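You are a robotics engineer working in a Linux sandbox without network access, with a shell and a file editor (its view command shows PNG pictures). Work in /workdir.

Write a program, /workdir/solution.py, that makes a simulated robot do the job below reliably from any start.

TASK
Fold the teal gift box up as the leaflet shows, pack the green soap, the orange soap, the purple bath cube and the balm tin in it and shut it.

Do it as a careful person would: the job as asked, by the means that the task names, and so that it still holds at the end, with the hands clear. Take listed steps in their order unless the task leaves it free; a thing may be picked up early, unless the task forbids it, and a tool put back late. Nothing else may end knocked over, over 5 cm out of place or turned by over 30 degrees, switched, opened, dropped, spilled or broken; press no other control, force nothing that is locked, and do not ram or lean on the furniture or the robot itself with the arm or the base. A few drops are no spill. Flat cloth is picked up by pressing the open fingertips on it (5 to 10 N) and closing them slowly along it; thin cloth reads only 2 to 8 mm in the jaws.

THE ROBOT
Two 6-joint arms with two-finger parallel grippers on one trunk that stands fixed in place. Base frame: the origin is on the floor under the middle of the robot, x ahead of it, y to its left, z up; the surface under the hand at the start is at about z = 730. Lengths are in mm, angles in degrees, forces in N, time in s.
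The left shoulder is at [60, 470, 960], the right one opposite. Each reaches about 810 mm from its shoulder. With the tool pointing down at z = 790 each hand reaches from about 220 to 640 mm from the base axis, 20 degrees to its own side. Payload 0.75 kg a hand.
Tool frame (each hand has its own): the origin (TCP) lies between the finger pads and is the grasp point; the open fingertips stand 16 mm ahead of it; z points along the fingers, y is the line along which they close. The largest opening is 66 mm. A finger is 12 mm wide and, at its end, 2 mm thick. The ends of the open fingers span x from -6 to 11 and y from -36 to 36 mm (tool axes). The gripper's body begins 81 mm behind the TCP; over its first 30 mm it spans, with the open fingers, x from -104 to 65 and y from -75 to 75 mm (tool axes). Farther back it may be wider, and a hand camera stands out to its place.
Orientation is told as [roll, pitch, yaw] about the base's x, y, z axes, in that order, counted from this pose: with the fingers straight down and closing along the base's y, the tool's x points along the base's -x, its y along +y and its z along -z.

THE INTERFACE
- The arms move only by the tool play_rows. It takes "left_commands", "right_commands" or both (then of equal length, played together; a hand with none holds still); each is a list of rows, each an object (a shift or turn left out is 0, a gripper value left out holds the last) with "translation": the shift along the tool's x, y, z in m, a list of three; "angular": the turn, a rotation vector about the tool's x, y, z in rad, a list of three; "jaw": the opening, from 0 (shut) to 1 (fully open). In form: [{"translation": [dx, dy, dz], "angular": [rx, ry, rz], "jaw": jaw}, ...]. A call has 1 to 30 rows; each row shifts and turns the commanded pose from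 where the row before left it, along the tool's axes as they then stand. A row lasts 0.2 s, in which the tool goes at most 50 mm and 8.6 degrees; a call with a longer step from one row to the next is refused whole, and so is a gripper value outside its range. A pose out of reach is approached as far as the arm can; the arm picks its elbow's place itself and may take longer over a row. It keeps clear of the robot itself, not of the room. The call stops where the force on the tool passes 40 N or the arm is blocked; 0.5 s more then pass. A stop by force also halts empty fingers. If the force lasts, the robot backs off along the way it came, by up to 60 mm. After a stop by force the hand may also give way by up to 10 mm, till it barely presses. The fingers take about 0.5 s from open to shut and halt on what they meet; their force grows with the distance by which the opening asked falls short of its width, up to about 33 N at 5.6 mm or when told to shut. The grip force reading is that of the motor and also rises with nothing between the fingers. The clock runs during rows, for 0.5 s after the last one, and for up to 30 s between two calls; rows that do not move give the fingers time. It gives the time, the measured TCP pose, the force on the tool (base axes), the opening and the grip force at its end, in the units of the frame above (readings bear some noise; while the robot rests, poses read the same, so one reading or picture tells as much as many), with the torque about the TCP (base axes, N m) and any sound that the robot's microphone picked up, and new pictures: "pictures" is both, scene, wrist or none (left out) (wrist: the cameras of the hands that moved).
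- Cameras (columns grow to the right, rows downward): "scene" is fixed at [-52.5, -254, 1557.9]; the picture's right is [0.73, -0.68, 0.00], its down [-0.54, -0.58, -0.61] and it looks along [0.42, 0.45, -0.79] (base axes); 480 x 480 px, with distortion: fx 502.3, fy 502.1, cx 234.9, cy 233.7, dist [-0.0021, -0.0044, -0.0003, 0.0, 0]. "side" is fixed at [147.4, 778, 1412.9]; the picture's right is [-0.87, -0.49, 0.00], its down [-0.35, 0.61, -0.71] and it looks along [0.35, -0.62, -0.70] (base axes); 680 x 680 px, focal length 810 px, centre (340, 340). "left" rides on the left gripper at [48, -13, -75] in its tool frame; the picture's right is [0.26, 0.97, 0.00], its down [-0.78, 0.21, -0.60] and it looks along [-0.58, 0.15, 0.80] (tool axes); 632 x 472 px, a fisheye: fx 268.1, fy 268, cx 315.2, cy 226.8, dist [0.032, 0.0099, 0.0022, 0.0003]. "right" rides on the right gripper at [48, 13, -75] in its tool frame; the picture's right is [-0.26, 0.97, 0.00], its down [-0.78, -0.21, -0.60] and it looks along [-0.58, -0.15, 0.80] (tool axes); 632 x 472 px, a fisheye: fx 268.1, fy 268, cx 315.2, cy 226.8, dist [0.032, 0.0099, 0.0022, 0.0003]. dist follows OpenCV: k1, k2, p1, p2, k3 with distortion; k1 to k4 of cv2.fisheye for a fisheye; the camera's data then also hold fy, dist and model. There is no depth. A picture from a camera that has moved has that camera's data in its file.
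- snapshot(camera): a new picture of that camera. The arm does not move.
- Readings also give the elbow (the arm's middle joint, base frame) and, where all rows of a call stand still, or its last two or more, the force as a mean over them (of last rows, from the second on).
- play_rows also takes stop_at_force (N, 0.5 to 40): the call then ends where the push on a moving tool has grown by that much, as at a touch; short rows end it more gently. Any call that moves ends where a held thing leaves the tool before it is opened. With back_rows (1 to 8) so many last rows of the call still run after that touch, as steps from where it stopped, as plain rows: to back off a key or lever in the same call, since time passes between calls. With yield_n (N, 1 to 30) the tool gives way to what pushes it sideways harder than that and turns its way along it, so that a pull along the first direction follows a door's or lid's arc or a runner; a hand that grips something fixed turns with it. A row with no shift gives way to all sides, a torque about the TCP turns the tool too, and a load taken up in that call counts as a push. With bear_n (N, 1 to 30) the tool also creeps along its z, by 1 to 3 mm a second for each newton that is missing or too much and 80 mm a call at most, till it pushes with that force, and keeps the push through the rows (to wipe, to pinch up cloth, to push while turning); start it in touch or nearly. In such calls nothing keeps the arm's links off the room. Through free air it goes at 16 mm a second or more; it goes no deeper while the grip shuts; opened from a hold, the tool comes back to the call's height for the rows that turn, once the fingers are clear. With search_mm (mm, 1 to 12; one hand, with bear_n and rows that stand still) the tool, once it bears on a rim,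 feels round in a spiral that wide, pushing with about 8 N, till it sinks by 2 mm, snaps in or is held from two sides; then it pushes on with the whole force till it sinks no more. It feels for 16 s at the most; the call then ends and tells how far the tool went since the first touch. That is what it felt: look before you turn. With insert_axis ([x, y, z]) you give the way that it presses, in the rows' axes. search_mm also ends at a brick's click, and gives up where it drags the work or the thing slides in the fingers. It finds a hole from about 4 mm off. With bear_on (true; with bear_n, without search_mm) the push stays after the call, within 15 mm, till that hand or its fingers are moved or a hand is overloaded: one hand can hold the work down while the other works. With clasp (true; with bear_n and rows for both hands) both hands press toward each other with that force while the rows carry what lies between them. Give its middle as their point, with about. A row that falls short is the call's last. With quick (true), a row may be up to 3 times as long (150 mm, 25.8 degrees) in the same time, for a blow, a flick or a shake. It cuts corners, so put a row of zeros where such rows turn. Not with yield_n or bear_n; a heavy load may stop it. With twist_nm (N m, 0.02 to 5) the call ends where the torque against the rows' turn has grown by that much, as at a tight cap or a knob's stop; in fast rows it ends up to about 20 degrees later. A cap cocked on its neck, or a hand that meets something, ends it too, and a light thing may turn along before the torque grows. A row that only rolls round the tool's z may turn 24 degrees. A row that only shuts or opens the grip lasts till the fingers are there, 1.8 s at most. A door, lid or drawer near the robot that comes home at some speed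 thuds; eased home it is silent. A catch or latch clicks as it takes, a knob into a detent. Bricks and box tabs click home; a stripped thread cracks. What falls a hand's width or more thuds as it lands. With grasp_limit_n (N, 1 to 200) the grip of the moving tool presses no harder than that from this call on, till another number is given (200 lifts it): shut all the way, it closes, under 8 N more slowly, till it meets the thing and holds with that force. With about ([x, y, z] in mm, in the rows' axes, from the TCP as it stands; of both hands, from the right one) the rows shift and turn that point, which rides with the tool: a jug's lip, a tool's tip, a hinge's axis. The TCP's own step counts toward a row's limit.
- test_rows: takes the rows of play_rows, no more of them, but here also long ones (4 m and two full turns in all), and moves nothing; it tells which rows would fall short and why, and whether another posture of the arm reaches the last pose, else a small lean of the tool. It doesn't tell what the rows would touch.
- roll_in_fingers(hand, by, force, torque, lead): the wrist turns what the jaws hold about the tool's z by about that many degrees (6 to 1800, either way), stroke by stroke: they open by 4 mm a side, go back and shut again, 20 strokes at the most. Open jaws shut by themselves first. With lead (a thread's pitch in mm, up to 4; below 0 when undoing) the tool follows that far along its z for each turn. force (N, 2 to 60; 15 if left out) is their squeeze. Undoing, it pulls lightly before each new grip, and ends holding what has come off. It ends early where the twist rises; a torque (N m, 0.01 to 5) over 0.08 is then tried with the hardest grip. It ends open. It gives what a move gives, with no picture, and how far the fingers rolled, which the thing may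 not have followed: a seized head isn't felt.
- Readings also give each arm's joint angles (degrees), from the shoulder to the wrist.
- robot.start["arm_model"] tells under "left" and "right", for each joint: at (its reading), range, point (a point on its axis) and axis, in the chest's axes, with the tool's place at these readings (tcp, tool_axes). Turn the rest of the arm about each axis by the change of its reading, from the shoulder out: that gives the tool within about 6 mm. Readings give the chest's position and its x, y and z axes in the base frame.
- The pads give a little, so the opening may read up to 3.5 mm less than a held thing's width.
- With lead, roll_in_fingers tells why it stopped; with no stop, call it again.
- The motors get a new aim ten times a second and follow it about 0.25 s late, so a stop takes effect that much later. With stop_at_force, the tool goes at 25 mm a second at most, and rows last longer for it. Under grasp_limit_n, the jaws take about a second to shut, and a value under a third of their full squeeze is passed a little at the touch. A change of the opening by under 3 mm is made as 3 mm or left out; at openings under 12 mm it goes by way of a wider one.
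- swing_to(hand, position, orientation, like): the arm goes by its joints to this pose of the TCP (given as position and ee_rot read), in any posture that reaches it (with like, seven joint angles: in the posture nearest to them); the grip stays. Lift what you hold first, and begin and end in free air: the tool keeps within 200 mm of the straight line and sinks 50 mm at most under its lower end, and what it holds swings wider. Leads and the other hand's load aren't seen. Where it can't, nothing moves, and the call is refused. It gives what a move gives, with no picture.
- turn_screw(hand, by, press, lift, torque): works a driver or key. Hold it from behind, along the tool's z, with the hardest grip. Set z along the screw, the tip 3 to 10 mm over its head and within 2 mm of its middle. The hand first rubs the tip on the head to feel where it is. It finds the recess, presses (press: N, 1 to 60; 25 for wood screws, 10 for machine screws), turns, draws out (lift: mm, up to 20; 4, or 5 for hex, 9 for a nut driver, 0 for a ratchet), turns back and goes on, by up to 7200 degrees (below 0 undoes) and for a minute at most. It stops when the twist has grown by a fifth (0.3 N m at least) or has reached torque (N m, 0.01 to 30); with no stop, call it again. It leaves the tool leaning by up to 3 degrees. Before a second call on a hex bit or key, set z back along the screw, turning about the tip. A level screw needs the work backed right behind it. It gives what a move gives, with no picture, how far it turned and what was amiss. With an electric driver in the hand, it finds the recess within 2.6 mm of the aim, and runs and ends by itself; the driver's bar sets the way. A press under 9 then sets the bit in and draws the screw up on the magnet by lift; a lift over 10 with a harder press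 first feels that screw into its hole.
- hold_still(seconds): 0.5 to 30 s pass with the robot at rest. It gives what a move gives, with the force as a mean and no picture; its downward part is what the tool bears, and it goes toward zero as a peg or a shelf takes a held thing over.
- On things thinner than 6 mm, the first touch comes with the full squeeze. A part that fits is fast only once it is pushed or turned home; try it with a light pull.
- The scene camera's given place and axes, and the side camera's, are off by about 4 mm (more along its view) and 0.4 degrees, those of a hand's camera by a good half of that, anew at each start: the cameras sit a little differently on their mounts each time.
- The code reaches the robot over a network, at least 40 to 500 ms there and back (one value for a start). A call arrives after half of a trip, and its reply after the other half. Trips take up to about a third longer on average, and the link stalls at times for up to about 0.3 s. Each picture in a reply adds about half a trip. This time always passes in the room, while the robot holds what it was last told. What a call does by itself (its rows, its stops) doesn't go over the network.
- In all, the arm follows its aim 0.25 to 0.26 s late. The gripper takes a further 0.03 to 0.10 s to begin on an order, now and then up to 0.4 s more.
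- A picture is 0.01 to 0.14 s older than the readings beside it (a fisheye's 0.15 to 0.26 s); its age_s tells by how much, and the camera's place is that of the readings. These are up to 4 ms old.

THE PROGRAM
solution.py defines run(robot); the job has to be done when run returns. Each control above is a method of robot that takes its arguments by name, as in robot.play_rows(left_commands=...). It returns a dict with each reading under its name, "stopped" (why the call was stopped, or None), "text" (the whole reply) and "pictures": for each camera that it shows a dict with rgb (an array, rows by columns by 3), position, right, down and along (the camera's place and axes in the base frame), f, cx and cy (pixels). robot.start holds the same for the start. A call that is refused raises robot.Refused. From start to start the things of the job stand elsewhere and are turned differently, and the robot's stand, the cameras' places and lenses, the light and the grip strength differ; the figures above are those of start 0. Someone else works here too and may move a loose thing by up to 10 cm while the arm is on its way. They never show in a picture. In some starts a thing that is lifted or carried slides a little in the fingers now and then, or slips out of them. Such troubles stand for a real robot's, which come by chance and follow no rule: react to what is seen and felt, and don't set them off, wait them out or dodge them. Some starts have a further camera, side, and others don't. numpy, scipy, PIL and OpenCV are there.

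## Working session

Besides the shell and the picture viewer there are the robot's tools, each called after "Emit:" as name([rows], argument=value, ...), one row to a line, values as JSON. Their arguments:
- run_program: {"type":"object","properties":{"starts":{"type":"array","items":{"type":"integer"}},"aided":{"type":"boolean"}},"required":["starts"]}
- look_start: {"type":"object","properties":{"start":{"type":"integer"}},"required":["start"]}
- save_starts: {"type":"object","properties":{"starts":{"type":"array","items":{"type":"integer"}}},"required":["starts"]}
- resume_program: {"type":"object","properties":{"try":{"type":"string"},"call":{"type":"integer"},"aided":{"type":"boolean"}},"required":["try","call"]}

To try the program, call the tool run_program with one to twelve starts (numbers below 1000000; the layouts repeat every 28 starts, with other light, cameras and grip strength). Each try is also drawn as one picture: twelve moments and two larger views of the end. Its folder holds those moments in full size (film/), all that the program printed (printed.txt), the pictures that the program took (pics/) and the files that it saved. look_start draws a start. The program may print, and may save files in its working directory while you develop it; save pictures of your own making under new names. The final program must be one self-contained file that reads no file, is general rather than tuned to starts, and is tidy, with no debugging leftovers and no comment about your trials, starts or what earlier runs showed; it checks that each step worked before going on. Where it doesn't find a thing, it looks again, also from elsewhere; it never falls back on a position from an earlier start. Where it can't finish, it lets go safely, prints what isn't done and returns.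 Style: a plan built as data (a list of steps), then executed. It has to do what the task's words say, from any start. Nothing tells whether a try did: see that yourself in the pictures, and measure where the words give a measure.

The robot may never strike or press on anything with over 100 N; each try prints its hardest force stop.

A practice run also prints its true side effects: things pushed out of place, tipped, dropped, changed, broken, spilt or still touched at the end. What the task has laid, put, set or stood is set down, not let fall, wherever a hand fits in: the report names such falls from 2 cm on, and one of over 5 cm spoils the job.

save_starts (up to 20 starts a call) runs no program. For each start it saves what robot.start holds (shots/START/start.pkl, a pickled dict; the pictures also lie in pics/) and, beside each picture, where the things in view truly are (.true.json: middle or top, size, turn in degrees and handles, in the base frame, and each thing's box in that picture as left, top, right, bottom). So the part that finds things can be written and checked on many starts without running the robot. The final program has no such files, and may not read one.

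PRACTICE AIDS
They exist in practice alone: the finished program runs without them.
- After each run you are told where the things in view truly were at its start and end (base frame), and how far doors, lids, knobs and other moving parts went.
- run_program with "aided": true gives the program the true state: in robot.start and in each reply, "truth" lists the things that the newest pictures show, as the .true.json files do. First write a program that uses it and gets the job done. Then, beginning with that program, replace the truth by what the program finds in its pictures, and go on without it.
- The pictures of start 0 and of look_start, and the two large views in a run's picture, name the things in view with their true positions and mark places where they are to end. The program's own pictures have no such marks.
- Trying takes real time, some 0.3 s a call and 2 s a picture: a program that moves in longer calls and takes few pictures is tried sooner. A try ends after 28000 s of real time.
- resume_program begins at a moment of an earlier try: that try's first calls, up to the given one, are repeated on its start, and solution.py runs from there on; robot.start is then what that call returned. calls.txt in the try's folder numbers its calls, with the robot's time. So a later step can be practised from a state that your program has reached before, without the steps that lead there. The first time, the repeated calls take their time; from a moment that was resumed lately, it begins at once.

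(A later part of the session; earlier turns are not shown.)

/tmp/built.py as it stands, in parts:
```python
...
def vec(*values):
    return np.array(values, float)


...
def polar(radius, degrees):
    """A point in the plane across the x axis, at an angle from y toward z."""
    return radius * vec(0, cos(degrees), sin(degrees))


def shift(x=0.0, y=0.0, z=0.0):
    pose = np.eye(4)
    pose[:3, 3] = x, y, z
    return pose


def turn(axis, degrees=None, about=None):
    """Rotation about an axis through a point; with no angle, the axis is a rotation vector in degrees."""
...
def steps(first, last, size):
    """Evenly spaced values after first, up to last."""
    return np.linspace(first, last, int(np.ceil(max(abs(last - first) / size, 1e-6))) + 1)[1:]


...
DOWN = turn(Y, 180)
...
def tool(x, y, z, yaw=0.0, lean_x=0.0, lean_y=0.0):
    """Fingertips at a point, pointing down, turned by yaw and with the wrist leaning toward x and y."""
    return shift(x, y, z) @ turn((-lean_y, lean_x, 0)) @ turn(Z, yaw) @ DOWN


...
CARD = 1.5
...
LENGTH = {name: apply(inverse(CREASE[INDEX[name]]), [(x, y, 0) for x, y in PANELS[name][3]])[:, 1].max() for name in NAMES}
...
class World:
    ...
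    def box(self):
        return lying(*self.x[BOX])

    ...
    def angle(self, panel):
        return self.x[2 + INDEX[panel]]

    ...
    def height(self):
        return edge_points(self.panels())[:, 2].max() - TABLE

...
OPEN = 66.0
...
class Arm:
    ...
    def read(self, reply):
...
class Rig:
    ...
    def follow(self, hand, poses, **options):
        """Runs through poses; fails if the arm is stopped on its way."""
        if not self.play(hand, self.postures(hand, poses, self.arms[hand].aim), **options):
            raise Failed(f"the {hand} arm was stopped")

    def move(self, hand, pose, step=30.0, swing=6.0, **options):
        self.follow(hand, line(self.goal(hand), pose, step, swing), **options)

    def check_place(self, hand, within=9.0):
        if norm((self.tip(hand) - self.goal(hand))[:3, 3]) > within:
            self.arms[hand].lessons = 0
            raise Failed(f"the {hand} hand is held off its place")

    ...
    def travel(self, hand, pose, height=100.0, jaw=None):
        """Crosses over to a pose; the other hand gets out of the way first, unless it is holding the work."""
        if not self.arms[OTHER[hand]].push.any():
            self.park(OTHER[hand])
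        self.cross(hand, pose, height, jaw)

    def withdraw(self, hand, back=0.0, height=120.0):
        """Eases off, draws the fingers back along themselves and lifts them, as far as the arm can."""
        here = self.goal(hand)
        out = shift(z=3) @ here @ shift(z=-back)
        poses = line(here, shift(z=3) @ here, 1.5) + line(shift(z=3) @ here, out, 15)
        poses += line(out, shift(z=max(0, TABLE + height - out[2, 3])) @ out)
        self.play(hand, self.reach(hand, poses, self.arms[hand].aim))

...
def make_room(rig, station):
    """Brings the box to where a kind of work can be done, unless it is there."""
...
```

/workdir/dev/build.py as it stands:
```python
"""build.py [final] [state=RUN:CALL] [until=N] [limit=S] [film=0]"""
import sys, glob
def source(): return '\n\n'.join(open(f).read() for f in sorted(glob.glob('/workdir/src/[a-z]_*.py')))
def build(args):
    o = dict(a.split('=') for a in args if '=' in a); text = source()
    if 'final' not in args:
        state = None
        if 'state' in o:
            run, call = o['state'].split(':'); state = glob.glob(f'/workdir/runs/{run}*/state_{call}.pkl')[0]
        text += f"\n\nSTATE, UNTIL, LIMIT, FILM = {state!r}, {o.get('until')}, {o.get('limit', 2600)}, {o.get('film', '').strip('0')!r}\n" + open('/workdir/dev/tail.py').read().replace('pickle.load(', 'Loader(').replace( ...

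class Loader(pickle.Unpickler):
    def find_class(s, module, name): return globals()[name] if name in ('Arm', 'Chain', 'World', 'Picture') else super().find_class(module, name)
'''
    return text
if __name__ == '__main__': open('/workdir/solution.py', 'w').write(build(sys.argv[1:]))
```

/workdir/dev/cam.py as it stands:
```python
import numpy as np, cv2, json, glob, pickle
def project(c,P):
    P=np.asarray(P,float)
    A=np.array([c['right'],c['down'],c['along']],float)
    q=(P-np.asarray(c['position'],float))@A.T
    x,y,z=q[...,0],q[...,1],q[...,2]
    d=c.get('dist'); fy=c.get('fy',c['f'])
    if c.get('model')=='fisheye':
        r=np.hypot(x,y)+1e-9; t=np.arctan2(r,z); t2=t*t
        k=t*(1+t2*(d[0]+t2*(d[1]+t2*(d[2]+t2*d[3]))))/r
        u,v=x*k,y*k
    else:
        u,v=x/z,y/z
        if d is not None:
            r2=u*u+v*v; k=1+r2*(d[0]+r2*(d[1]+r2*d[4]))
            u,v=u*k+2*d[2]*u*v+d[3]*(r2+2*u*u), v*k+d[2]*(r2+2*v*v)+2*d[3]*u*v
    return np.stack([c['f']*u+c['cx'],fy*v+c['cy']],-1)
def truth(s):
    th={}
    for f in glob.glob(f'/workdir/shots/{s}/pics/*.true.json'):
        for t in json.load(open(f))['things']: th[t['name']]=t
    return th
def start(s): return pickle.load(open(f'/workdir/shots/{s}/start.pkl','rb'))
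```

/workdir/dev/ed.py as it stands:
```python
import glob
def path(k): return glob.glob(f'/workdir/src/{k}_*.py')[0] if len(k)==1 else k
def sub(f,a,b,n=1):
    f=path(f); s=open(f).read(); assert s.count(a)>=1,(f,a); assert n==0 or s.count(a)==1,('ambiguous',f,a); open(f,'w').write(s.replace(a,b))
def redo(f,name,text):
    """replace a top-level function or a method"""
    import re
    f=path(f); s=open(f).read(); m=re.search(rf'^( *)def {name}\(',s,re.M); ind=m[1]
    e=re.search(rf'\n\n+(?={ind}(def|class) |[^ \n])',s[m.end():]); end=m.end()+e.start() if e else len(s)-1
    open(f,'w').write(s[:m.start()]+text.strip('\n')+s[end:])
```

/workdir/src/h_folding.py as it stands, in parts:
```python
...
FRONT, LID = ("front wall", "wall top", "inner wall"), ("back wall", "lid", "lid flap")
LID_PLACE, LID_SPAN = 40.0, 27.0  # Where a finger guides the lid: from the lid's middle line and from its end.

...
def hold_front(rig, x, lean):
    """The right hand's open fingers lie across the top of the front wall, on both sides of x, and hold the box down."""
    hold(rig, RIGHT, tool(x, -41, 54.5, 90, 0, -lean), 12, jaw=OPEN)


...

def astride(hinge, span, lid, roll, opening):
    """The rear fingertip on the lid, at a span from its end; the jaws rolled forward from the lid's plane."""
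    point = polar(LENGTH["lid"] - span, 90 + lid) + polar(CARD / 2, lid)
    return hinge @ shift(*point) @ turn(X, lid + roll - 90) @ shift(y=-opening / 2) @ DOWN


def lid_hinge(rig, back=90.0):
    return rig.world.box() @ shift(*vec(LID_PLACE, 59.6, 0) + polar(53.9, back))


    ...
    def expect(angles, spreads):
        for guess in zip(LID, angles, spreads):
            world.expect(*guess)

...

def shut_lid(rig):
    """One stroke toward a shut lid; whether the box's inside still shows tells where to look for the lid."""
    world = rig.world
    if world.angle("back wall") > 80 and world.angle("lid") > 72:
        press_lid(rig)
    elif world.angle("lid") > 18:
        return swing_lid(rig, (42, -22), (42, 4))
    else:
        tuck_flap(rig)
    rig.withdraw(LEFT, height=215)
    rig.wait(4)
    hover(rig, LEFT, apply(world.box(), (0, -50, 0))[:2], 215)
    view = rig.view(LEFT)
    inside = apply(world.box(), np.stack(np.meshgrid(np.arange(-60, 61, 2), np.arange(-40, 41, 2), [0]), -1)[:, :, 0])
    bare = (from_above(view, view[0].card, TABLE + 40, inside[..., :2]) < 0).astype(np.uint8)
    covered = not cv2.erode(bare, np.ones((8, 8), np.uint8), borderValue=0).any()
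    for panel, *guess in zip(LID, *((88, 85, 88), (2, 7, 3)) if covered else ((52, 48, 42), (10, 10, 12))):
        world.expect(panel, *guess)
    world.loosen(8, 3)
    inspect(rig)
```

```bash
cd /workdir; cat runs/056_start18/printed.txt | head -20; grep -n "##\|FAILED" runs/056_start18/trace.txt | head -40; sed -n 1,110p runs/056_start18/trace.txt | cut -c1-220
```

```text
Not done: shut the lid
2:645 t1327 ## shut the lid | rbe=87 lbe=86/89 bw=37 flap=42 rlw=90 llw=91 @342 117 1
76:720 t1446 ## shut the lid | rbe=87 lbe=86/89 bw=48 lid=49 flap=25 rlw=90 llw=91 @338 197 4
110:754 t1512 ## shut the lid | rbe=87 lbe=86/89 bw=35 lid=14 flap=25 rlw=89 llw=91 @338 199 4
161:806 t1599 ## shut the lid | rbe=87 lbe=86/89 bw=46/48 lid=48 flap=30/24 rlw=89 llw=91 @337 210 9
194:839 t1663 ## shut the lid | rbe=87 lbe=86/88 bw=37 lid=11/13 flap=28/24 rlw=89 llw=91 @332 211 9
255:901 t1768 ## shut the lid | rbe=87 lbe=86/89 bw=48 lid=48 flap=25 rlw=89 llw=91 @337 194 4
289:935 t1834 ## shut the lid | rbe=87 lbe=86/89 bw=38 lid=13 flap=25 rlw=88 llw=91 @337 194 4
339:986 t1920 ## end rbe=87 lbe=86/89 bw=47 lid=48 flap=25/23 rlw=88 llw=91 @333 206 9
645 t1327 resumed /workdir/runs/054_start18/state_645.pkl
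645 t1327 ## shut the lid | rbe=87 lbe=86/89 bw=37 flap=42 rlw=90 llw=91 @342 117 1
646 t1332 R approach>travel>park:894 17 [ -37 -407  202][ 0  0 -1] e[ 0 -1  2] F[7 5 0] w66.0
647 t1337 L pinch>approach>travel:900 19 [90 -1 79][  0   0 -90] e[-1 -1  0] F[ 2 -2  5] w23.5
648 t1337    look l carry>pinch>approach:1107 0.98  rbe=87 lbe=86 bw=37 flap=42 rlw=90 llw=91 @341 116 1 moved[-0.4 -0.5 -0.1] err[ 3.1 -0.6 -0.3]
649 t1338 L make_room>carry>pinch:1151 1 [90  0 78][  0   0 -90] e[-1  0 -1] F[-2  2  3] w23.5
650 t1341 L carry>pinch>settle:940 7 [91 -1 33][  0   0 -90] e[ 0 -1  0] F[ 1 -3  4] w23.5
651 t1342 L make_room>carry>pinch:1164 2 [90  0 32][  0   0 -90] e[-1  0 -1] F[ 7 -5  8] w1.0
652 t1343 L carry>pinch>grip_card:1125 1 [90  0 32][  0   0 -90] e[-1  0 -1] F[ 6 -5  9] w1.0
653 t1345 L tuck_flap>make_room>carry:1246 7 [91 66 32][  0   0 -91] e[-1  0 -3] F[ 10 -11  -5] w1.0
654 t1346 L make_room>carry>release:805 2 [91  0 32][  0   0 -90] e[-1  1 -2] F[ 4 -4 -5] w25.8
655 t1349 L make_room>carry>withdraw:908 8 [ 92   1 175][  0   0 -90] e[ 0  1 -2] F[-1  0 -6] w25.8
656 t1352 L make_room>inspect>travel:900 11 [-80 132 188][  0   0 -90] e[0 0 1] F[ 7 -7  0] w66.0
657 t1352    look l tuck_flap>make_room>inspect:1089 0.77  rbe=87 lbe=86/88 bw=37 flap=43 rlw=90 llw=91 @341 184 1 moved[1.4 0.6 0.8] err[ 5.4  0.6 -0. ]
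658 t1356 L make_room>inspect>travel:900 7 [ -3  52 186][  0   0 -91] e[-2  0 -1] F[-7  6 -2] w66.0
659 t1356    look l tuck_flap>make_room>inspect:1089 0.92  rbe=87 lbe=86/88 bw=37 flap=43 rlw=90 llw=91 @341 183 1 moved[-0.5 -0.5 -0.1] err[ 4.9  0.1 -0.2]
660 t1360 L approach>travel>park:894 16 [ -6 247 199][ 0  0 -1] e[1 0 0] F[ 9 -1  1] w66.0
661 t1367 R hold>approach>travel:900 29 [-32 -42  94][  1 -68  89] e[ 0 -1 -3] F[-5 -9  5] w66.0
662 t1367    look r hold_front>hold>approach:1107 0.92  rbe=87 lbe=86/88 bw=37 flap=43 rlw=90 llw=91 @341 183 1 moved[-0.3 -0.3 -0. ] err[ 4.6 -0.2 -0.2]
663 t1368 R tuck_flap>hold_front>hold:1118 1 [-32 -41  94][  1 -68  89] e[ 0  0 -2] F[-4 -7  4] w66.0
664 t1368    film tuck_flap>hold_front>hold:1118 bw=38 flap=44 ([336.0, 183.0, 731.0], 1.0, 0)
665 t1371 R hold_front>hold>settle:940 6 [-32 -41  61][  1 -68  89] e[ 0  0 -2] F[-5 -8  5] w66.0
666 t1372 R tuck_flap>hold_front>hold:1120 3 [-32 -40  57][ -1 -68  91] e[0 1 3] F[ -5 -10  10] w66.0
667 t1372    film tuck_flap>hold_front>hold:1120 bw=38 flap=44 ([336.0, 184.0, 731.0], 1.0, 0)
668 t1374 R tuck_flap>hold_front>hold:1121 3 [-32 -40  57][ -1 -68  91] e[0 1 3] F[-1 -4 18] w66.0
669 t1374    film tuck_flap>hold_front>hold:1121 bw=38 flap=44 ([336.0, 184.0, 731.0], 1.0, 0)
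670 t1378 L tuck_flap>push_lid>travel:900 16 [ 40 239  75][-50   0   0] e[0 1 0] F[1 2 4] w0.0
671 t1380 L shut_lid>tuck_flap>push_lid:1757 5 [ 40 194  84][-50   0   0] e[ 0  0 -2] F[ 9  3 -6] w0.0
672 t1380    film shut_lid>tuck_flap>push_lid:1757 bw=38 flap=44 ([336.0, 184.0, 731.0], 1.0, 0)
673 t1382 L shut_lid>tuck_flap>push_lid:1761 8 [ 39 115 138][-50   0   0] e[-1  1 -2] F[ 0  1 -7] w0.0
674 t1382    film shut_lid>tuck_flap>push_lid:1761 bw=67 lid=2 flap=44 ([336.0, 184.0, 731.0], 1.0, 0)
675 t1385 L shut_lid>tuck_flap>push_lid:1761 8 [ 40  38 140][-48   0   0] e[ 0  0 -1] F[-7  4  3] w0.0
676 t1385    film shut_lid>tuck_flap>push_lid:1761 lid=14 flap=44 ([336.0, 184.0, 731.0], 1.0, 0)
677 t1388 L shut_lid>tuck_flap>push_lid:1761 8 [ 39  -5 108][-44   0   0] e[-1  0 -1] F[-9  5  3] w0.0
678 t1388    film shut_lid>tuck_flap>push_lid:1761 lid=50 flap=44 ([336.0, 184.0, 731.0], 1.0, 0)
679 t1390 L shut_lid>tuck_flap>push_lid:1764 7 [ 39 -27 129][-44   0   0] e[-1  1 -3] F[ 1  2 -7] w66.0
680 t1390    film shut_lid>tuck_flap>push_lid:1764 lid=50 flap=45 ([336.0, 184.0, 731.0], 1.0, 0)
681 t1390    look l shut_lid>tuck_flap>push_lid:1766 0.71  rbe=87 lbe=86/90 bw=88/90 lid=52/50 flap=43 rlw=90 llw=91 @341 181 0 moved[ 0.6 -1.6 -0.7] err[ 5.1 -2.8 -0.9]
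682 t1396 L shut_lid>tuck_flap:1797 18 [ 40 -22 103][16  0  0] e[ 0 -3  2] F[-7  8  2] w25.5
683 t1396    film shut_lid>tuck_flap:1797 bw=84 lid=62 flap=102 ([336.0, 184.0, 731.0], 1.0, 0)
684 t1399 R shut_lid>tuck_flap>withdraw:908 11 [ -30 -141  118][  0 -68  91] e[ 1  1 -1] F[ 6  8 -7] w66.0
685 t1405 R shut_lid>tuck_flap>park:894 27 [ -32 -470  201][0 0 0] e[0 1 2] F[ 8  6 -1] w66.0
686 t1406 L shut_lid>tuck_flap:1802 1 [ 39 -21 102][16  0  0] e[-1 -3  1] F[-2  2  3] w26.9
687 t1406    film shut_lid>tuck_flap:1802 bw=85 lid=62 flap=93 ([336.0, 188.0, 731.0], 2.0, 0)
688 t1408 L shut_lid>tuck_flap>led_in:1790 3 [ 40 -25  95][21  0  0] e[ 0 -2  0] F[-8 11  1] w26.9
689 t1408    film shut_lid>tuck_flap>led_in:1790 bw=85 lid=67 flap=93 ([336.0, 189.0, 731.0], 2.0, 0)
690 t1410 L shut_lid>tuck_flap>led_in:1790 3 [ 39 -27  87][26  0  0] e[-1 -2  1] F[-9 10  2] w26.5
691 t1410    film shut_lid>tuck_flap>led_in:1790 bw=86 lid=70 ([335.0, 191.0, 731.0], 2.0, 0)
692 t1411 L shut_lid>tuck_flap>led_in:1790 3 [ 40 -29  86][30  0  0] e[ 0 -1  6] F[-10  14   7] w27.2
693 t1411    film shut_lid>tuck_flap>led_in:1790 lid=71 ([335.0, 191.0, 731.0], 2.0, 0)
694 t1414 L shut_lid>tuck_flap>led_in:1790 3 [ 40 -30  85][34 -1  0] e[ 0 -1 11] F[-13  14  14] w29.6
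695 t1414    film shut_lid>tuck_flap>led_in:1790 lid=70 ([335.0, 191.0, 731.0], 2.0, 0)
696 t1416 L shut_lid>tuck_flap>led_in:1792 5 [ 40 -21 102][16  0  0] e[ 0 -2  0] F[  9 -12  -2] w27.5
697 t1416    film shut_lid>tuck_flap>led_in:1792 bw=85 lid=64 flap=78 ([335.0, 194.0, 731.0], 2.0, 0)
698 t1417 L shut_lid>tuck_flap:1802 1 [ 40 -18 102][19  0  0] e[ 0 -1  1] F[-8  9  2] w24.5
699 t1417    film shut_lid>tuck_flap:1802 bw=85 lid=66 flap=70 ([334.0, 199.0, 731.0], 4.0, 0)
700 t1419 L shut_lid>tuck_flap>led_in:1790 3 [ 40 -22  94][24  0  0] e[ 0 -1  0] F[-8 11  2] w24.5
701 t1419    film shut_lid>tuck_flap>led_in:1790 bw=86 lid=70 flap=70 ([334.0, 199.0, 731.0], 4.0, 0)
702 t1420 L shut_lid>tuck_flap>led_in:1790 3 [ 40 -25  88][29  0  0] e[ 0 -1  1] F[-9 12  3] w24.5
703 t1420    film shut_lid>tuck_flap>led_in:1790 lid=73 flap=70 ([333.0, 199.0, 731.0], 4.0, 0)
704 t1422 L shut_lid>tuck_flap>led_in:1790 3 [ 40 -27  81][33  0  0] e[ 0 -1  0] F[-9 13  2] w24.5
705 t1422    film shut_lid>tuck_flap>led_in:1790 lid=76 flap=69 ([333.0, 199.0, 731.0], 4.0, 0)
706 t1424 L shut_lid>tuck_flap>led_in:1790 3 [ 40 -29  75][37  0  0] e[ 0 -1  0] F[-10  13   3] w24.5
707 t1424    film shut_lid>tuck_flap>led_in:1790 lid=79 flap=69 ([333.0, 200.0, 731.0], 4.0, 0)
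708 t1426 L shut_lid>tuck_flap>led_in:1790 3 [ 40 -30  70][41  0  0] e[ 0 -1  1] F[-9 15  5] w24.5
709 t1426    film shut_lid>tuck_flap>led_in:1790 lid=82 flap=67 ([333.0, 200.0, 731.0], 4.0, 0)
710 t1429 L shut_lid>tuck_flap:1807 12 [ 40 -37  81][-19   0   0] e[ 0  0 -1] F[ 9 -7 -4] w36.4
711 t1429    film shut_lid>tuck_flap:1807 lid=79 flap=58 ([333.0, 200.0, 731.0], 4.0, 0)
712 t1432 L shut_lid>tuck_flap:1808 7 [ 39 -40  58][-4  0  0] e[-1  1  2] F[-11  11  10] w37.1
713 t1432    film shut_lid>tuck_flap:1808  ([334.0, 200.0, 731.0], 4.0, 0)
714 t1434 L shut_lid>withdraw:908 9 [ 39 -40 212][-4  0  0] e[-1  1 -2] F[ 0  0 -6] w36.4
716 t1439    film shut_lid>wait:861 bw=48 lid=49 flap=24 ([334.0, 199.0, 731.0], 4.0, 0)
717 t1441 L shut_lid>hover>travel:900 5 [ 47 -50 214][0 0 0] e[-1  0  0] F[-9 11 -3] w66.0
719 t1446 L shut_lid>inspect>travel:900 16 [  2  52 222][  0   0 -90] e[2 0 0] F[ 8 -7  2] w66.0
720 t1446    look l shut_lid>inspect:1089 0.88  rbe=87 lbe=86/89 bw=48 lid=49 flap=25 rlw=90 llw=91 @338 197 4 moved[-2.7 16.1  3.9] err[ 4.4 -1.6 -0. ]
720 t1446 ## shut the lid | rbe=87 lbe=86/89 bw=48 lid=49 flap=25 rlw=90 llw=91 @338 197 4
721 t1452 L approach>travel>park:894 17 [  8 233 199][ 0  0 -4] e[0 0 0] F[0 0 5] w66.0
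722 t1458 R hold>approach>travel:900 25 [-10 -41  95][  1 -62  89] e[ 0  0 -1] F[-5 -9  4] w66.0
723 t1458    look r hold_front>hold>approach:1107 0.91  rbe=87 lbe=86/89 bw=48 lid=48 flap=25 rlw=90 llw=91 @338 198 4 moved[-0.1  1.   0.2] err[ 4.2 -0.6  0.2]
724 t1460 R swing_lid>hold_front>hold:1118 1 [-10 -42  95][  1 -62  89] e[ 0  0 -1] F[-4 -7  5] w66.0
725 t1460    film swing_lid>hold_front>hold:1118 lid=49 flap=24 ([334.0, 199.0, 731.0], 4.0, 0)
726 t1462 R hold_front>hold>settle:940 6 [-11 -40  61][  1 -62  89] e[-1  1 -2] F[ -7 -11   5] w66.0
727 t1464 R swing_lid>hold_front>hold:1120 4 [-11 -40  56][  0 -62  91] e[-1  1  1] F[ -8 -10   8] w66.0
728 t1464    film swing_lid>hold_front>hold:1120 bw=48 lid=49 ([334.0, 199.0, 731.0], 4.0, 0)
729 t1466 R swing_lid>hold_front>hold:1121 3 [-11 -40  55][  0 -62  90] e[-1  1  1] F[-1 -3 16] w66.0
730 t1466    film swing_lid>hold_front>hold:1121 bw=48 lid=49 ([334.0, 199.0, 731.0], 4.0, 0)
731 t1471 L swing_lid>approach>travel:900 24 [ 86  26 126][  0 -44  90] e[-1  0  0] F[ 2 -4  3] w40.1
732 t1471    look l shut_lid>swing_lid>approach:1107 0.62  rbe=87 lbe=86/89 bw=48 lid=49 flap=25 rlw=90 llw=91 @341 197 4 moved[ 2.9 -1.  -0.2] err[ 7.1 -1.7 -0. ]
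733 t1474 L shut_lid>swing_lid>settle:940 5 [ 87  45 106][  0 -44  90] e[0 0 0] F[ 10 -13  -4] w40.1
734 t1476 L shut_lid>swing_lid:1706 4 [88 60 89][  0 -44  90] e[ 0 -1 -1] F[ 11 -12  -4] w40.1
735 t1476    film shut_lid>swing_lid:1706 bw=48 lid=49 flap=24 ([334.0, 199.0, 731.0], 4.0, 0)
736 t1479 L shut_lid>swing_lid>grip_card:1125 4 [88 60 90][  0 -44  90] e[ 0  0 -1] F[ 5 -8  0] w1.4
737 t1481 L shut_lid>swing_lid:1713 6 [87 85 97][  0 -21  90] e[ 0 -2 -2] F[ 13 -11  -6] w1.4
738 t1481    film shut_lid>swing_lid:1713 lid=29 flap=24 ([335.0, 199.0, 732.0], 3.0, 1)
739 t1483 L shut_lid>swing_lid:1713 6 [ 87 114  94][ 0  1 90] e[-1 -2 -3] F[11 -8 -5] w1.4
740 t1483    film shut_lid>swing_lid:1713 lid=14 flap=24 ([335.0, 199.0, 732.0], 4.0, 1)
741 t1485 L shut_lid>swing_lid:1713 6 [ 87 139  81][ 0 24 90] e[-1 -2 -1] F[ 1 -3  2] w1.4
742 t1485    film shut_lid>swing_lid:1713 lid=-4 flap=24 ([335.0, 200.0, 733.0], 4.0, 2)
744 t1490    film shut_lid>swing_lid>wait:861 lid=-3 flap=24 ([334.0, 200.0, 732.0], 4.0, 1)
745 t1493 L shut_lid>swing_lid:1715 6 [ 86 116  94][ 0  1 90] e[-2 -1 -2] F[-10   3   0] w1.4
746 t1493    film shut_lid>swing_lid:1715 lid=14 flap=24 ([334.0, 200.0, 732.0], 4.0, 1)
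747 t1494 L shut_lid>swing_lid>release:805 2 [ 86 117  94][ 0  1 90] e[-1  0 -2] F[-9  4  0] w26.2
748 t1496 L shut_lid>swing_lid:1717 2 [ 87 119 148][ 0  1 90] e[ 0  1 -2] F[-1  0 -7] w26.2
749 t1496    film shut_lid>swing_lid:1717 lid=14 flap=24 ([334.0, 200.0, 732.0], 4.0, 1)
750 t1498 R shut_lid>swing_lid>withdraw:908 7 [-11 -67 118][  0 -62  90] e[ 1  0 -1] F[ 7  9 -7] w66.0
751 t1504 R inspect>travel>park:894 25 [ -64 -483  202][ 0  0 -4] e[1 1 3] F[ 8  6 -1] w66.0
752 t1511 L swing_lid>inspect>travel:900 30 [ -3 132 183][  0   0 -94] e[1 0 0] F[10 -6  1] w66.0
753 t1512 L swing_lid>inspect>travel:900 1 [ -3 132 183][  0   0 -94] e[1 0 0] F[ 8 -5  0] w66.0
754 t1512    look l shut_lid>swing_lid>inspect:1089 0.92  rbe=87 lbe=86/89 bw=35 lid=14 flap=25 rlw=89 llw=91 @338 199 4 moved[-3.3  2.  -0.2] err[ 3.8  0.4 -0.2]
754 t1512 ## shut the lid | rbe=87 lbe=86/89 bw=35 lid=14 flap=25 rlw=89 llw=91 @338 199 4
```

```bash
cd /workdir; ls runs/056_start18/pics | head -60; cat dev/sheet.py; ls dev
```

```text
1003_left.json
1003_left.png
1006_right.json
1006_right.png
1008_side.json
1008_side.png
1011_side.json
1011_side.png
1013_side.json
1013_side.png
1016_side.json
1016_side.png
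1018_side.json
1018_side.png
1020_side.json
1020_side.png
1022_side.json
1022_side.png
1024_side.json
1024_side.png
1025_left.json
1025_left.png
1027_side.json
1027_side.png
1031_side.json
1031_side.png
1033_side.json
1033_side.png
1035_side.json
1035_side.png
1037_side.json
1037_side.png
1039_side.json
1039_side.png
1041_side.json
1041_side.png
1043_side.json
1043_side.png
1045_side.json
1045_side.png
1048_side.json
1048_side.png
1050_left.json
1050_left.png
1052_left.json
1052_left.png
1055_left.json
1055_left.png
707_right.json
707_right.png
710_left.json
710_left.png
719_left.json
719_left.png
721_left.json
721_left.png
724_right.json
724_right.png
726_side.json
726_side.png
import sys,glob,cv2,numpy as np,json
sys.path.insert(0,'/workdir/dev')
from cam import project
# sheet.py run cam first last [cols] [x y z half]
run=sorted(glob.glob(f'/workdir/runs/{sys.argv[1]}*'))[-1]; cams=sys.argv[2].split(','); a,b=int(sys.argv[3]),int(sys.argv[4]); cols=int(sys.argv[5]) if len(sys.argv)>5 else 4
W=1600//cols; out=[]
for f in sorted(glob.glob(run+'/pics/*.png')):
    n,c=f.split('/')[-1][:-4].split('_')
    if c not in cams or not a<=int(n)<=b: continue
    im=cv2.imread(f)
    if c in('left','right'): im=im[::-1,::-1][:,40:-40]
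    elif len(sys.argv)>6:
        cd=json.load(open(f[:-4]+'.json')); P=np.array(sys.argv[6:9],float); u=project(cd,P); r=int(float(sys.argv[9])*cd['f']/np.linalg.norm(P-cd['position']))
        im=cv2.getRectSubPix(im,(2*r,int(1.6*r)),(float(u[0]),float(u[1])))
    im=cv2.resize(im,(W,int(W*.8)),interpolation=cv2.INTER_CUBIC if im.shape[1]<W else cv2.INTER_AREA); cv2.putText(im,n,(4,18),0,.6,(0,0,255),2); out.append(im)
while len(out)%cols: out.append(out[0]*0)
cv2.imwrite('/tmp/m0.png',np.vstack([np.hstack(out[i:i+cols]) for i in range(0,len(out),cols)])); print(run,len(out))
__pycache__
all.sh
base.py
build.py
calib.py
cam.py
draw.py
ed.py
exp.py
exp_cal.py
exp_lever.py
fitcal.py
kin.py
levers.py
lib.py
mock.py
model.py
old
over.py
pr.sh
rig.py
sheet.py
src_043
src_050
src_053
src_054
src_055
src_old
tail.py
tops.py
tr.py
why.py
zones.py
```

```bash
cd /workdir; ls runs/056_start18/pics | grep png | sort -n | head -34 | tr '\n' ' '; python3 dev/sheet.py 056_start18 side 740 776 4 370 170 810 110
```

```text
707_right.png 710_left.png 719_left.png 721_left.png 724_right.png 726_side.png 729_side.png 731_side.png 734_side.png 736_side.png 738_side.png 740_side.png 742_side.png 743_left.png 745_side.png 750_side.png 752_side.png 754_side.png 756_side.png 758_side.png 760_side.png 762_side.png 764_side.png 766_side.png 768_side.png 770_side.png 772_side.png 774_side.png 776_side.png 779_side.png 781_left.png 783_left.png 786_right.png 788_side.png /workdir/runs/056_start18 20
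```

View /tmp/m0.png

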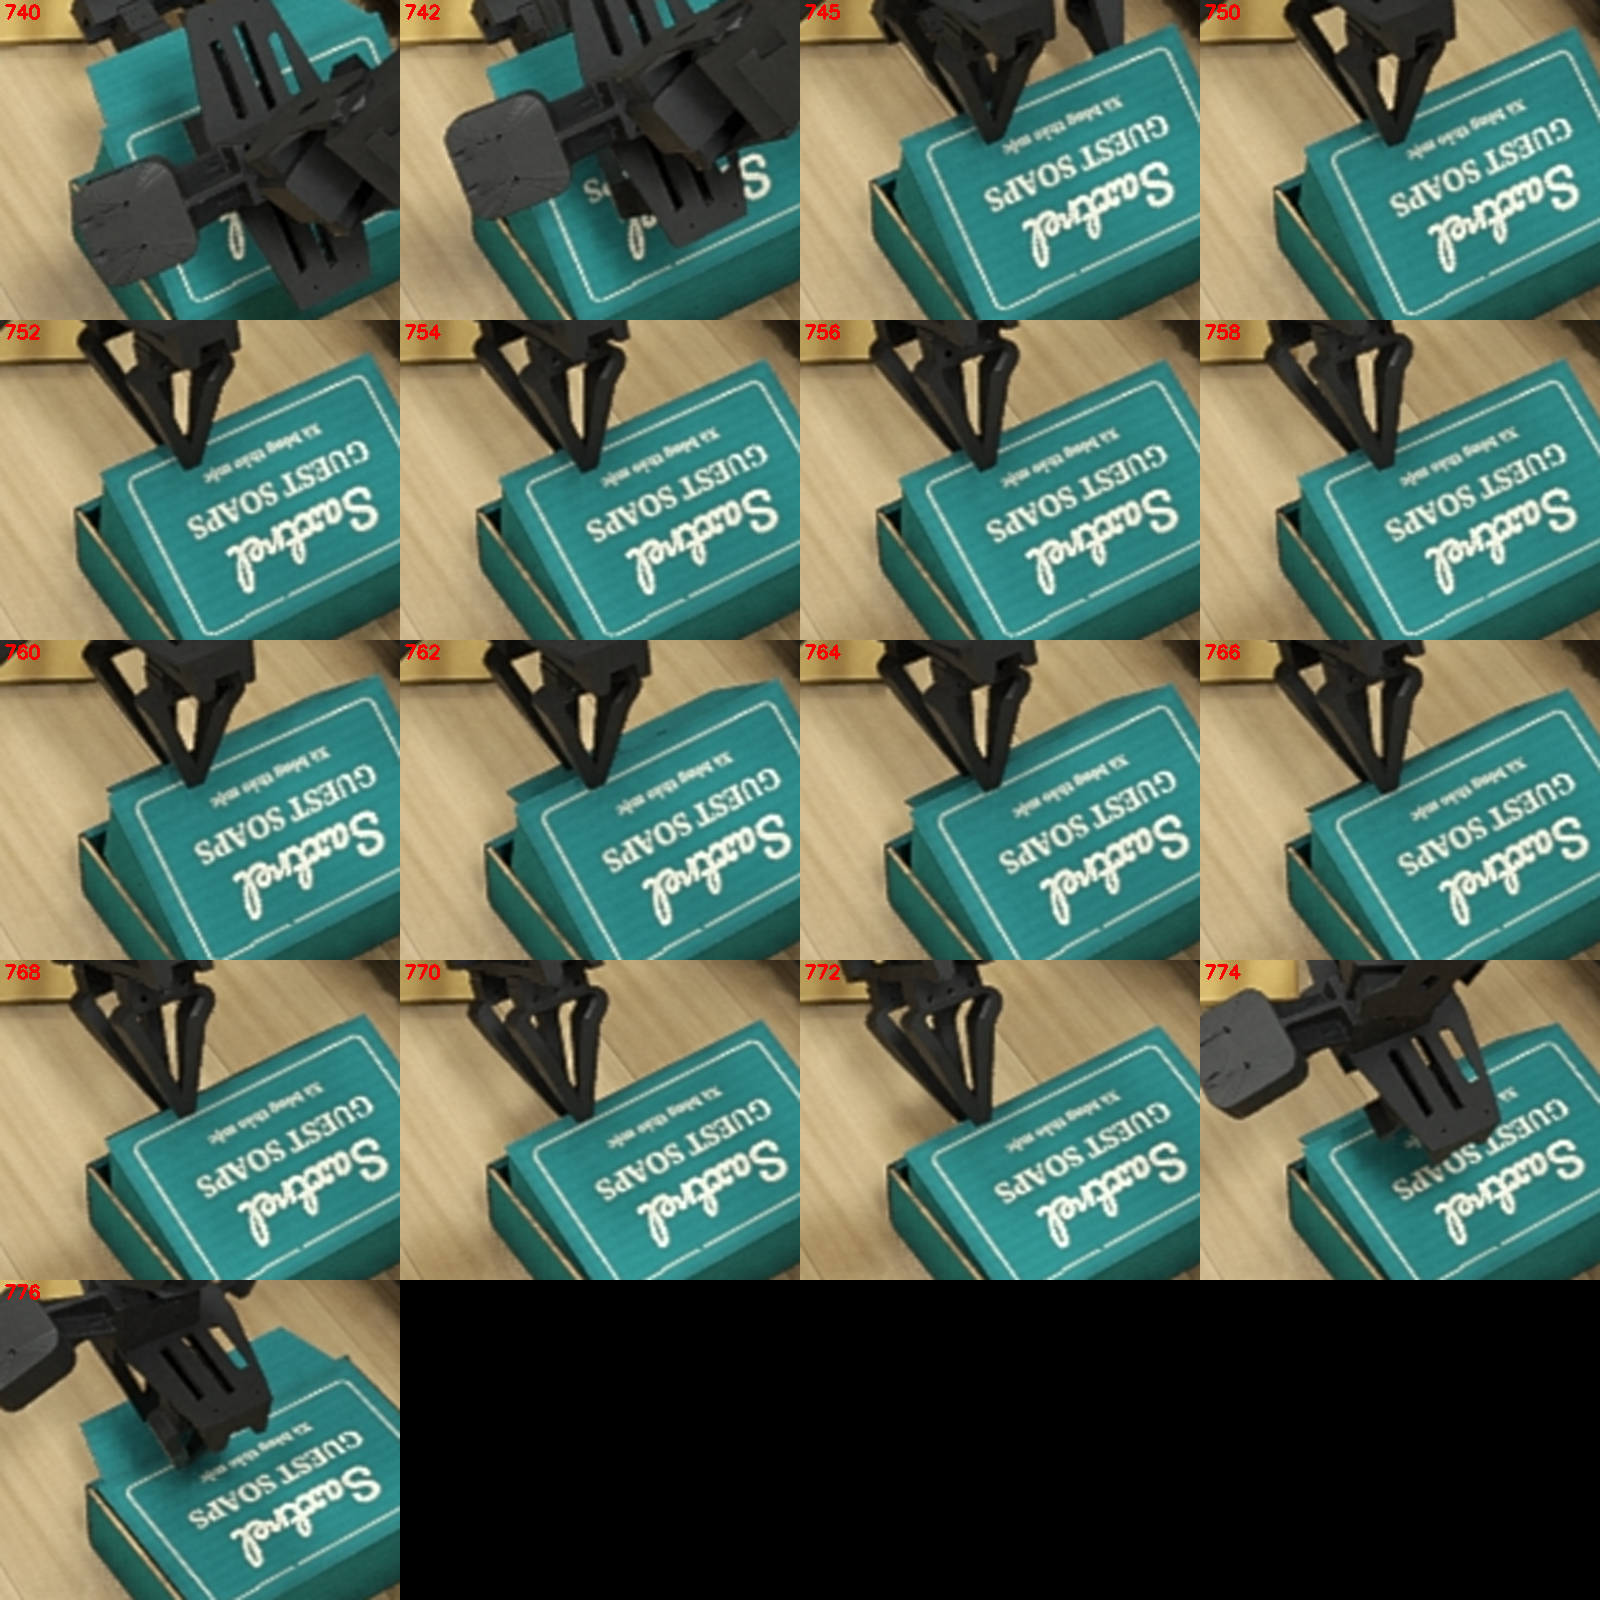

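```bash
cd /workdir; cat > /tmp/e1.py <<'EOF'
exec(open('dev/ed.py').read())
s=open(path('h')).read()
i=s.index("def astride("); j=s.index("def shut_lid(")
new='''def lid_hinge(rig, back):
    return rig.world.box() @ shift(*vec(LID_PLACE, 59.6, 0) + polar(53.9, back))


def astride(rig, back, lid, span, roll, opening=OPEN):
    """The rear fingertip on the lid, at a span from its end; the jaws rolled forward from the lid's plane."""
    point = polar(LENGTH["lid"] - span, back + lid) + polar(CARD / 2, back + lid - 90)
    return lid_hinge(rig, back) @ shift(*point) @ turn(X, back + lid + roll - 180) @ shift(y=-opening / 2) @ DOWN


def push_lid(rig):
    """Pushes the back wall up and the lid over from behind, and opens the jaws across the lid's end."""
    world = rig.world

    def behind(back, lid, off=0.0):
        slope = back + lid
        point = polar(np.interp(slope, (50, 80, 140), (105, 92, LENGTH["lid"] - LID_SPAN)), slope)
        point += polar(np.interp(slope, (40, 90, 140), (14, 3, 1)) + off, slope - 90)
        return lid_hinge(rig, back) @ tool(*point, 0, 0, np.interp(slope, (90, 140), (50, 44)))

    back, lid = map(world.angle, LID[:2])
    rig.travel(LEFT, shift(*35 * world.box()[:3, 1]) @ behind(back, lid, 14), world.height() + 60, jaw=0)
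    rig.move(LEFT, behind(back, lid), step=10)
    for guess in zip(LID, (52, 40, 50), (15, 18, 18)):
        world.expect(*guess)
    for poses in np.array_split([behind(a, lid) for a in steps(back, 90, 5)] + [behind(90, a) for a in steps(lid, 50, 5)], 3):
        rig.follow(LEFT, poses, hold=1)
        rig.check_place(RIGHT, 12)
    widths = steps(0, OPEN, 14)
    rig.follow(LEFT, [astride(rig, 90, 50, LID_SPAN, -4, width) for width in widths], jaw=widths, hold=2)


def tuck_flap(rig):
    """Folds the lid's flap under, leads it in behind the front wall and presses the lid down.

    One left finger slides on the lid while the flat of the other sets the flap's angle.
    """
    def through(*stances):
        for stance in stances:
            rig.move(LEFT, astride(rig, *stance), step=6, swing=3, hold=1)
            rig.check_place(LEFT, 11)

    make_room(rig, "shutting")
    hold_front(rig, LID_PLACE - 68, 68)
    push_lid(rig)
    through((90, 50, LID_SPAN, 21), (85, 58, 56, 24), (85, 59, 76, 26), (86, 69, 76, 26), (87, 79, 76, 26), (87, 79, 66, 14), (89, 77, 58, -2))
    rig.withdraw(RIGHT, 60)
    through((90, 78, 40, -4))
    rig.follow(LEFT, [astride(rig, 90, a, 40, -4) for a in steps(78, 90, 3)], push=-3 * Z, hold=2)


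def press_lid(rig):
    """Presses home a lid whose flap is in."""
    start = rig.world.angle("lid") - 15
    rig.travel(LEFT, astride(rig, 90, start, LID_SPAN, -4, 0), 130, jaw=0)
    rig.follow(LEFT, [astride(rig, 90, a, LID_SPAN, -4, 0) for a in steps(start, 90, 3)], push=-6 * Z, hold=3)


'''
open(path('h'),'w').write(s[:i]+new+s[j:])
sub('h', "LID_PLACE, LID_SPAN = 40.0, 27.0", "LID_PLACE, LID_SPAN = 40.0, 32.0")
sub('h', "tool(x, -41, 54.5, 90, 0, -lean), 12, jaw=OPEN)", "tool(x, -46, 54.5, 90, 0, -lean), 14, jaw=OPEN)")
EOF
python3 /tmp/e1.py; OMP_NUM_THREADS=1 python3 dev/mock.py -c 18 ; python3 dev/build.py state=054_start18:645 film=push_lid,tuck_flap,through limit=1400
```

```text
18 The box is folded, packed and shut.
   t 1152 cpu 49 strokes 33 carries 5 l13 r30 r16> l0 r18 @ 341 183 0
    near ('l', 'stand_up>bend', 'rs') (3, 'rail')
    near ('r', 'fold_front>roll_over', 'iw') (0, 'f1_36')
    near ('r', 'fold_front>press_tabs', 'iw') (2, 'f1_50')
    near ('l', 'stand_up>bend', 'table') (-2, 'rail')
    near ('l', 'stand_up>bend', 'rlw') (1, 'rail')
    near ('l', 'raise_back>swing_lid', 'flap') (0, 'f1_66')
    near ('l', 'raise_back>swing_lid', 'rlw') (0, 'f1_36')
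    near ('l', 'raise_back>swing_lid', 'lid') (0, 'f1_50')
    near ('l', 'shut_lid>tuck_flap>make_room>carry', 'rlw') (2, 'stalk')
    near ('l', 'shut_lid>tuck_flap>push_lid', 'flap') (0, 'f1_50')
    near ('l', 'shut_lid>tuck_flap>through', 'flap') (0, 'f1_66')
    near ('l', 'shut_lid>tuck_flap>through', 'f-1_36') (6, 'f-1_50')
    near ('l', 'shut_lid>tuck_flap', 'flap') (1, 'rail')
    near ('l', 'shut_lid>tuck_flap', 'f-1_6') (10, 'f-1_66')
    near ('l', 'shut_lid>withdraw', 'f-1_6') (10, 'f-1_66')
```

Emit:
resume_program(try="054_start18", call=645, aided=true)

```text
start 18: the program ran to its end; ended at 1426 s after 54 calls; force stops 0; side effects: none; picture: runs/057_start18/film.png
truly, at the start (base frame, mm): teal gift box middle [340.0, 207.0, 731.0], turned -58.0 degrees; green soap middle [436.0, -104.0, 747.0], turned -112.0 degrees; teal gift box inside top [341.0, 208.0, 732.0], turned -58.0 degrees; orange soap middle [322.0, -144.0, 747.0], turned -119.0 degrees; purple bath cube middle [398.0, -181.0, 747.0], turned -110.0 degrees; balm tin middle [361.0, -67.0, 747.0], turned -116.0 degrees; bamboo soap board middle [379.0, -124.0, 734.0], turned -116.0 degrees; teal gift box right front ear middle [330.0, 61.0, 731.0], turned to -0.0 degrees (shut 90.0, open 0.0); teal gift box front wall middle [267.0, 161.0, 731.0], turned to -0.0 degrees (shut 90.0, open 0.0); teal gift box right side middle [403.0, 107.0, 731.0], turned to -0.0 degrees (shut 90.0, open 0.0); teal gift box wall top middle [242.0, 145.0, 731.0], turned to -0.0 degrees (shut 90.0, open 0.0); teal gift box inner wall middle [217.0, 129.0, 731.0], turned to -0.0 degrees (shut 90.0, open 0.0); teal gift box right back ear middle [475.0, 154.0, 731.0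], turned to 0.0 degrees (shut 90.0, open 0.0); teal gift box back wall middle [413.0, 254.0, 731.0], turned to -0.0 degrees (shut 90.0, open 0.0); teal gift box left front ear middle [204.0, 260.0, 731.0], turned to -0.0 degrees (shut 90.0, open 0.0); teal gift box left side middle [276.0, 307.0, 731.0], turned to -0.0 degrees (shut 90.0, open 0.0)
truly, at the end (base frame, mm): teal gift box middle [343.0, 178.0, 731.0], turned -2.0 degrees; green soap middle [314.0, 166.0, 741.0], turned -94.0 degrees; teal gift box inside top [343.0, 180.0, 732.0], turned -2.0 degrees; orange soap middle [372.0, 159.0, 741.0], turned 86.0 degrees; purple bath cube middle [317.0, 213.0, 741.0], turned 178.0 degrees; balm tin middle [377.0, 208.0, 741.0], turned 30.0 degrees; teal gift box lid flap middle [347.0, 255.0, 891.0], turned to 72.8 degrees (shut 90.0, open 0.0); teal gift box left lid wing middle [259.0, 259.0, 831.0], turned to 90.0 degrees (shut 90.0, open 0.0); teal gift box lid middle [347.0, 275.0, 827.0], turned to 40.2 degrees (shut 90.0, open 0.0); teal gift box right lid wing middle [434.0, 252.0, 831.0], turned to 89.6 degrees (shut 90.0, open 0.0); teal gift box left back ear middle [283.0, 239.0, 758.0], turned to 88.6 degrees (shut 90.0, open 0.0); teal gift box back wall middle [347.0, 256.0, 751.0], turned to 48.4 degrees (shut 90.0, open 0.0); teal gift box left side middle [252.0, 182.0, 758.0], turned to 89.4 degrees (shut 90.0, open 0.0); teal gift box right back ear middle [408.0, 234.0, 758.0], turned to 87.9 degrees (shut 90.0, open 0.0); teal gift box wall top middle [341.0, 121.0, 785.0], turned to 90.5 degrees (shut 90.0, open 0.0); teal gift box left front ear middle [279.0, 124.0, 758.0], turned to 89.6 degrees (shut 90.0, open 0.0)
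truly, parts that move: teal gift box right front ear turns from 90 (shut) to 0 (open) degrees: -0 at the start, -0 to 89.6 on the way, 89.6 at the end; teal gift box front wall turns from 90 (shut) to 0 (open) degrees: -0 at the start, -0 to 90.6 on the way, 89.5 at the end; teal gift box right side turns from 90 (shut) to 0 (open) degrees: -0 at the start, -0 to 89.8 on the way, 89.8 at the end; teal gift box wall top turns from 90 (shut) to 0 (open) degrees: -0 at the start, -0 to 91.5 on the way, 90.5 at the end; teal gift box inner wall turns from 90 (shut) to 0 (open) degrees: -0 at the start, -0 to 90.2 on the way, 88.7 at the end; teal gift box right back ear turns from 90 (shut) to 0 (open) degrees: 0 at the start, 0 to 97.1 on the way, 87.9 at the end; teal gift box back wall turns from 90 (shut) to 0 (open) degrees: -0 at the start, -0 to 67.5 on the way, 48.4 at the end; teal gift box left front ear turns from 90 (shut) to 0 (open) degrees: -0 at the start, -0 to 89.6 on the way, 89.6 at the end
shut the lid: the left hand is held off its place
time limit
```

```bash
cd /workdir; sed -n 17,80p runs/057_start18/trace.txt | cut -c1-200
```

```text
660 t1360 L approach>travel>park:894 16 [ -7 247 199][ 0  0 -1] e[1 0 0] F[10 -2  0] w66.0
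661 t1367 R hold>approach>travel:900 29 [-28 -46  95][  0 -68  90] e[ 0  0 -2] F[ -5 -10   5] w66.0
662 t1367    look r hold_front>hold>approach:1107 0.93  rbe=87 lbe=86/88 bw=37 flap=43 rlw=90 llw=91 @341 183 1 moved[-0.3 -0.3  0. ] err[ 4.8 -0.1 -0.1]
663 t1368 R tuck_flap>hold_front>hold:1118 1 [-28 -45  95][  1 -68  89] e[ 0  0 -2] F[-4 -7  4] w66.0
664 t1370 R hold_front>hold>settle:940 6 [-30 -46  61][  0 -68  90] e[-2  0 -2] F[-5 -7  5] w66.0
665 t1372 R tuck_flap>hold_front>hold:1120 4 [-30 -45  58][ -1 -68  91] e[-2  1  4] F[ -6 -10  10] w65.6
666 t1373 R tuck_flap>hold_front>hold:1121 3 [-29 -44  58][ -1 -68  91] e[-1  2  3] F[-3 -3 19] w65.6
667 t1377 L tuck_flap>push_lid>travel:900 16 [ 40 238  75][-50   0   0] e[0 0 0] F[2 1 3] w0.0
668 t1379 L shut_lid>tuck_flap>push_lid:1750 5 [ 40 195  85][-50   0   0] e[ 0  1 -1] F[ 8  2 -7] w0.0
669 t1379    film shut_lid>tuck_flap>push_lid:1750 flap=44 ([337.0, 184.0, 731.0], 1.0, 0)
670 t1382 L shut_lid>tuck_flap>push_lid:1754 8 [ 39 115 139][-50   0   0] e[-1  0 -1] F[-1  1 -7] w0.0
671 t1382    film shut_lid>tuck_flap>push_lid:1754 bw=68 lid=2 flap=44 ([337.0, 184.0, 731.0], 1.0, 0)
672 t1384 L shut_lid>tuck_flap>push_lid:1754 8 [ 39  39 136][-48   0   0] e[-1  1 -2] F[-8  5  3] w0.0
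673 t1384    film shut_lid>tuck_flap>push_lid:1754 lid=14 flap=44 ([337.0, 184.0, 731.0], 1.0, 0)
674 t1387 L shut_lid>tuck_flap>push_lid:1754 8 [ 39  -1 106][-44   0   0] e[-1  0  0] F[-7  5  6] w0.0
675 t1387    film shut_lid>tuck_flap>push_lid:1754 lid=49 flap=44 ([337.0, 184.0, 731.0], 1.0, 0)
676 t1390 L shut_lid>tuck_flap>push_lid:1757 7 [ 39 -24 127][-44   0   0] e[-1  1 -2] F[ 0  2 -5] w66.0
677 t1390    film shut_lid>tuck_flap>push_lid:1757 lid=50 flap=45 ([337.0, 184.0, 731.0], 1.0, 0)
678 t1393 L shut_lid>tuck_flap>through:1767 10 [ 39 -31 115][-19   0   0] e[-1  1 -1] F[-9  7  1] w66.0
679 t1393    film shut_lid>tuck_flap>through:1767 lid=49 flap=45 ([337.0, 184.0, 731.0], 1.0, 0)
680 t1395 L shut_lid>tuck_flap>through:1767 6 [ 40 -13  96][-13   0   0] e[ 0 -2  1] F[ 1 -2  5] w66.0
681 t1395    film shut_lid>tuck_flap>through:1767 lid=60 flap=78 ([337.0, 184.0, 731.0], 1.0, 0)
682 t1397 L shut_lid>tuck_flap>through:1767 5 [40 -2 84][-11   0   0] e[ 0 -5  3] F[ 2 -5  6] w66.0
683 t1397    film shut_lid>tuck_flap>through:1767 lid=62 flap=118 ([337.0, 184.0, 731.0], 1.0, 0)
684 t1399 L shut_lid>tuck_flap>through:1767 5 [40 -4 71][1 0 0] e[ 0 -2  2] F[-6  6  2] w66.0
685 t1399    film shut_lid>tuck_flap>through:1767 lid=68 flap=120 ([337.0, 184.0, 731.0], 1.0, 0)
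686 t1401 L shut_lid>tuck_flap>through:1767 5 [40 -7 58][11  0  0] e[ 0 -2  2] F[-7  7  4] w66.0
687 t1401    film shut_lid>tuck_flap>through:1767 lid=77 flap=120 ([337.0, 184.0, 731.0], 1.0, 0)
688 t1403 L shut_lid>tuck_flap>through:1767 5 [40 -9 69][1 0 0] e[0 5 3] F[ 4 -1  6] w66.0
689 t1403    film shut_lid>tuck_flap>through:1767 rbe=92 lid=66 flap=122 ([337.0, 184.0, 731.0], 1.0, 0)
690 t1406 L shut_lid>tuck_flap>through:1767 7 [ 47 -11  86][-15  -1  -2] e[ 7 12 10] F[ 2 10 17] w66.0
691 t1406    film shut_lid>tuck_flap>through:1767 rbe=97 lid=51 flap=123 ([343.0, 179.0, 731.0], -2.0, 0)
691 t1406 FAILED Failed('the left hand is held off its place') ['shut_lid:1794', 'tuck_flap:1773', 'through:1768', 'check_place:855']
692 t1407 L regain>let_go:2037 3 [ 46 -11  87][-15  -1  -2] e[0 0 0] F[-2  1  2] w66.0
693 t1409 L regain>let_go>withdraw:908 6 [ 47  -3 157][-15  -1  -2] e[ 0  1 -3] F[ 0  1 -6] w66.0
694 t1411 R regain>let_go:2037 3 [-26 -46  57][  1 -68  89] e[0 0 0] F[-3 -5  2] w66.0
695 t1413 R regain>let_go>withdraw:908 7 [-26 -69 158][  1 -68  88] e[ 0  1 -1] F[ 5  8 -6] w66.0
696 t1416 L regain>park:894 14 [ -6 248 200][ 0  0 -1] e[1 1 1] F[1 0 5] w66.0
697 t1423 R regain>park:894 28 [ -37 -472  202][ 0  0 -1] e[1 1 3] F[ 7  6 -2] w66.0
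698 t1426 L regain>inspect>travel:900 8 [-33  99 224][ 0  0 -1] e[-1  0  1] F[-7  7 -4] w66.0
699 t1426    look l regain>inspect:1089 0.88  rbe=87 lbe=86/89 bw=50 lid=38/40~3 flap=78/73~3 rlw=90 llw=91 @349 176 -3 moved[ 8.2 -6.6 -3.5] err[ 6.  -1.8 -0.7]
699 t1426 ## shut the lid | rbe=87 lbe=86/89 bw=50 lid=38/40~3 flap=78/73~3 rlw=90 llw=91 @349 176 -3
699 t1426 ## end rbe=87 lbe=86/89 bw=50 lid=38/40~3 flap=78/73~3 rlw=90 llw=91 @349 176 -3
```

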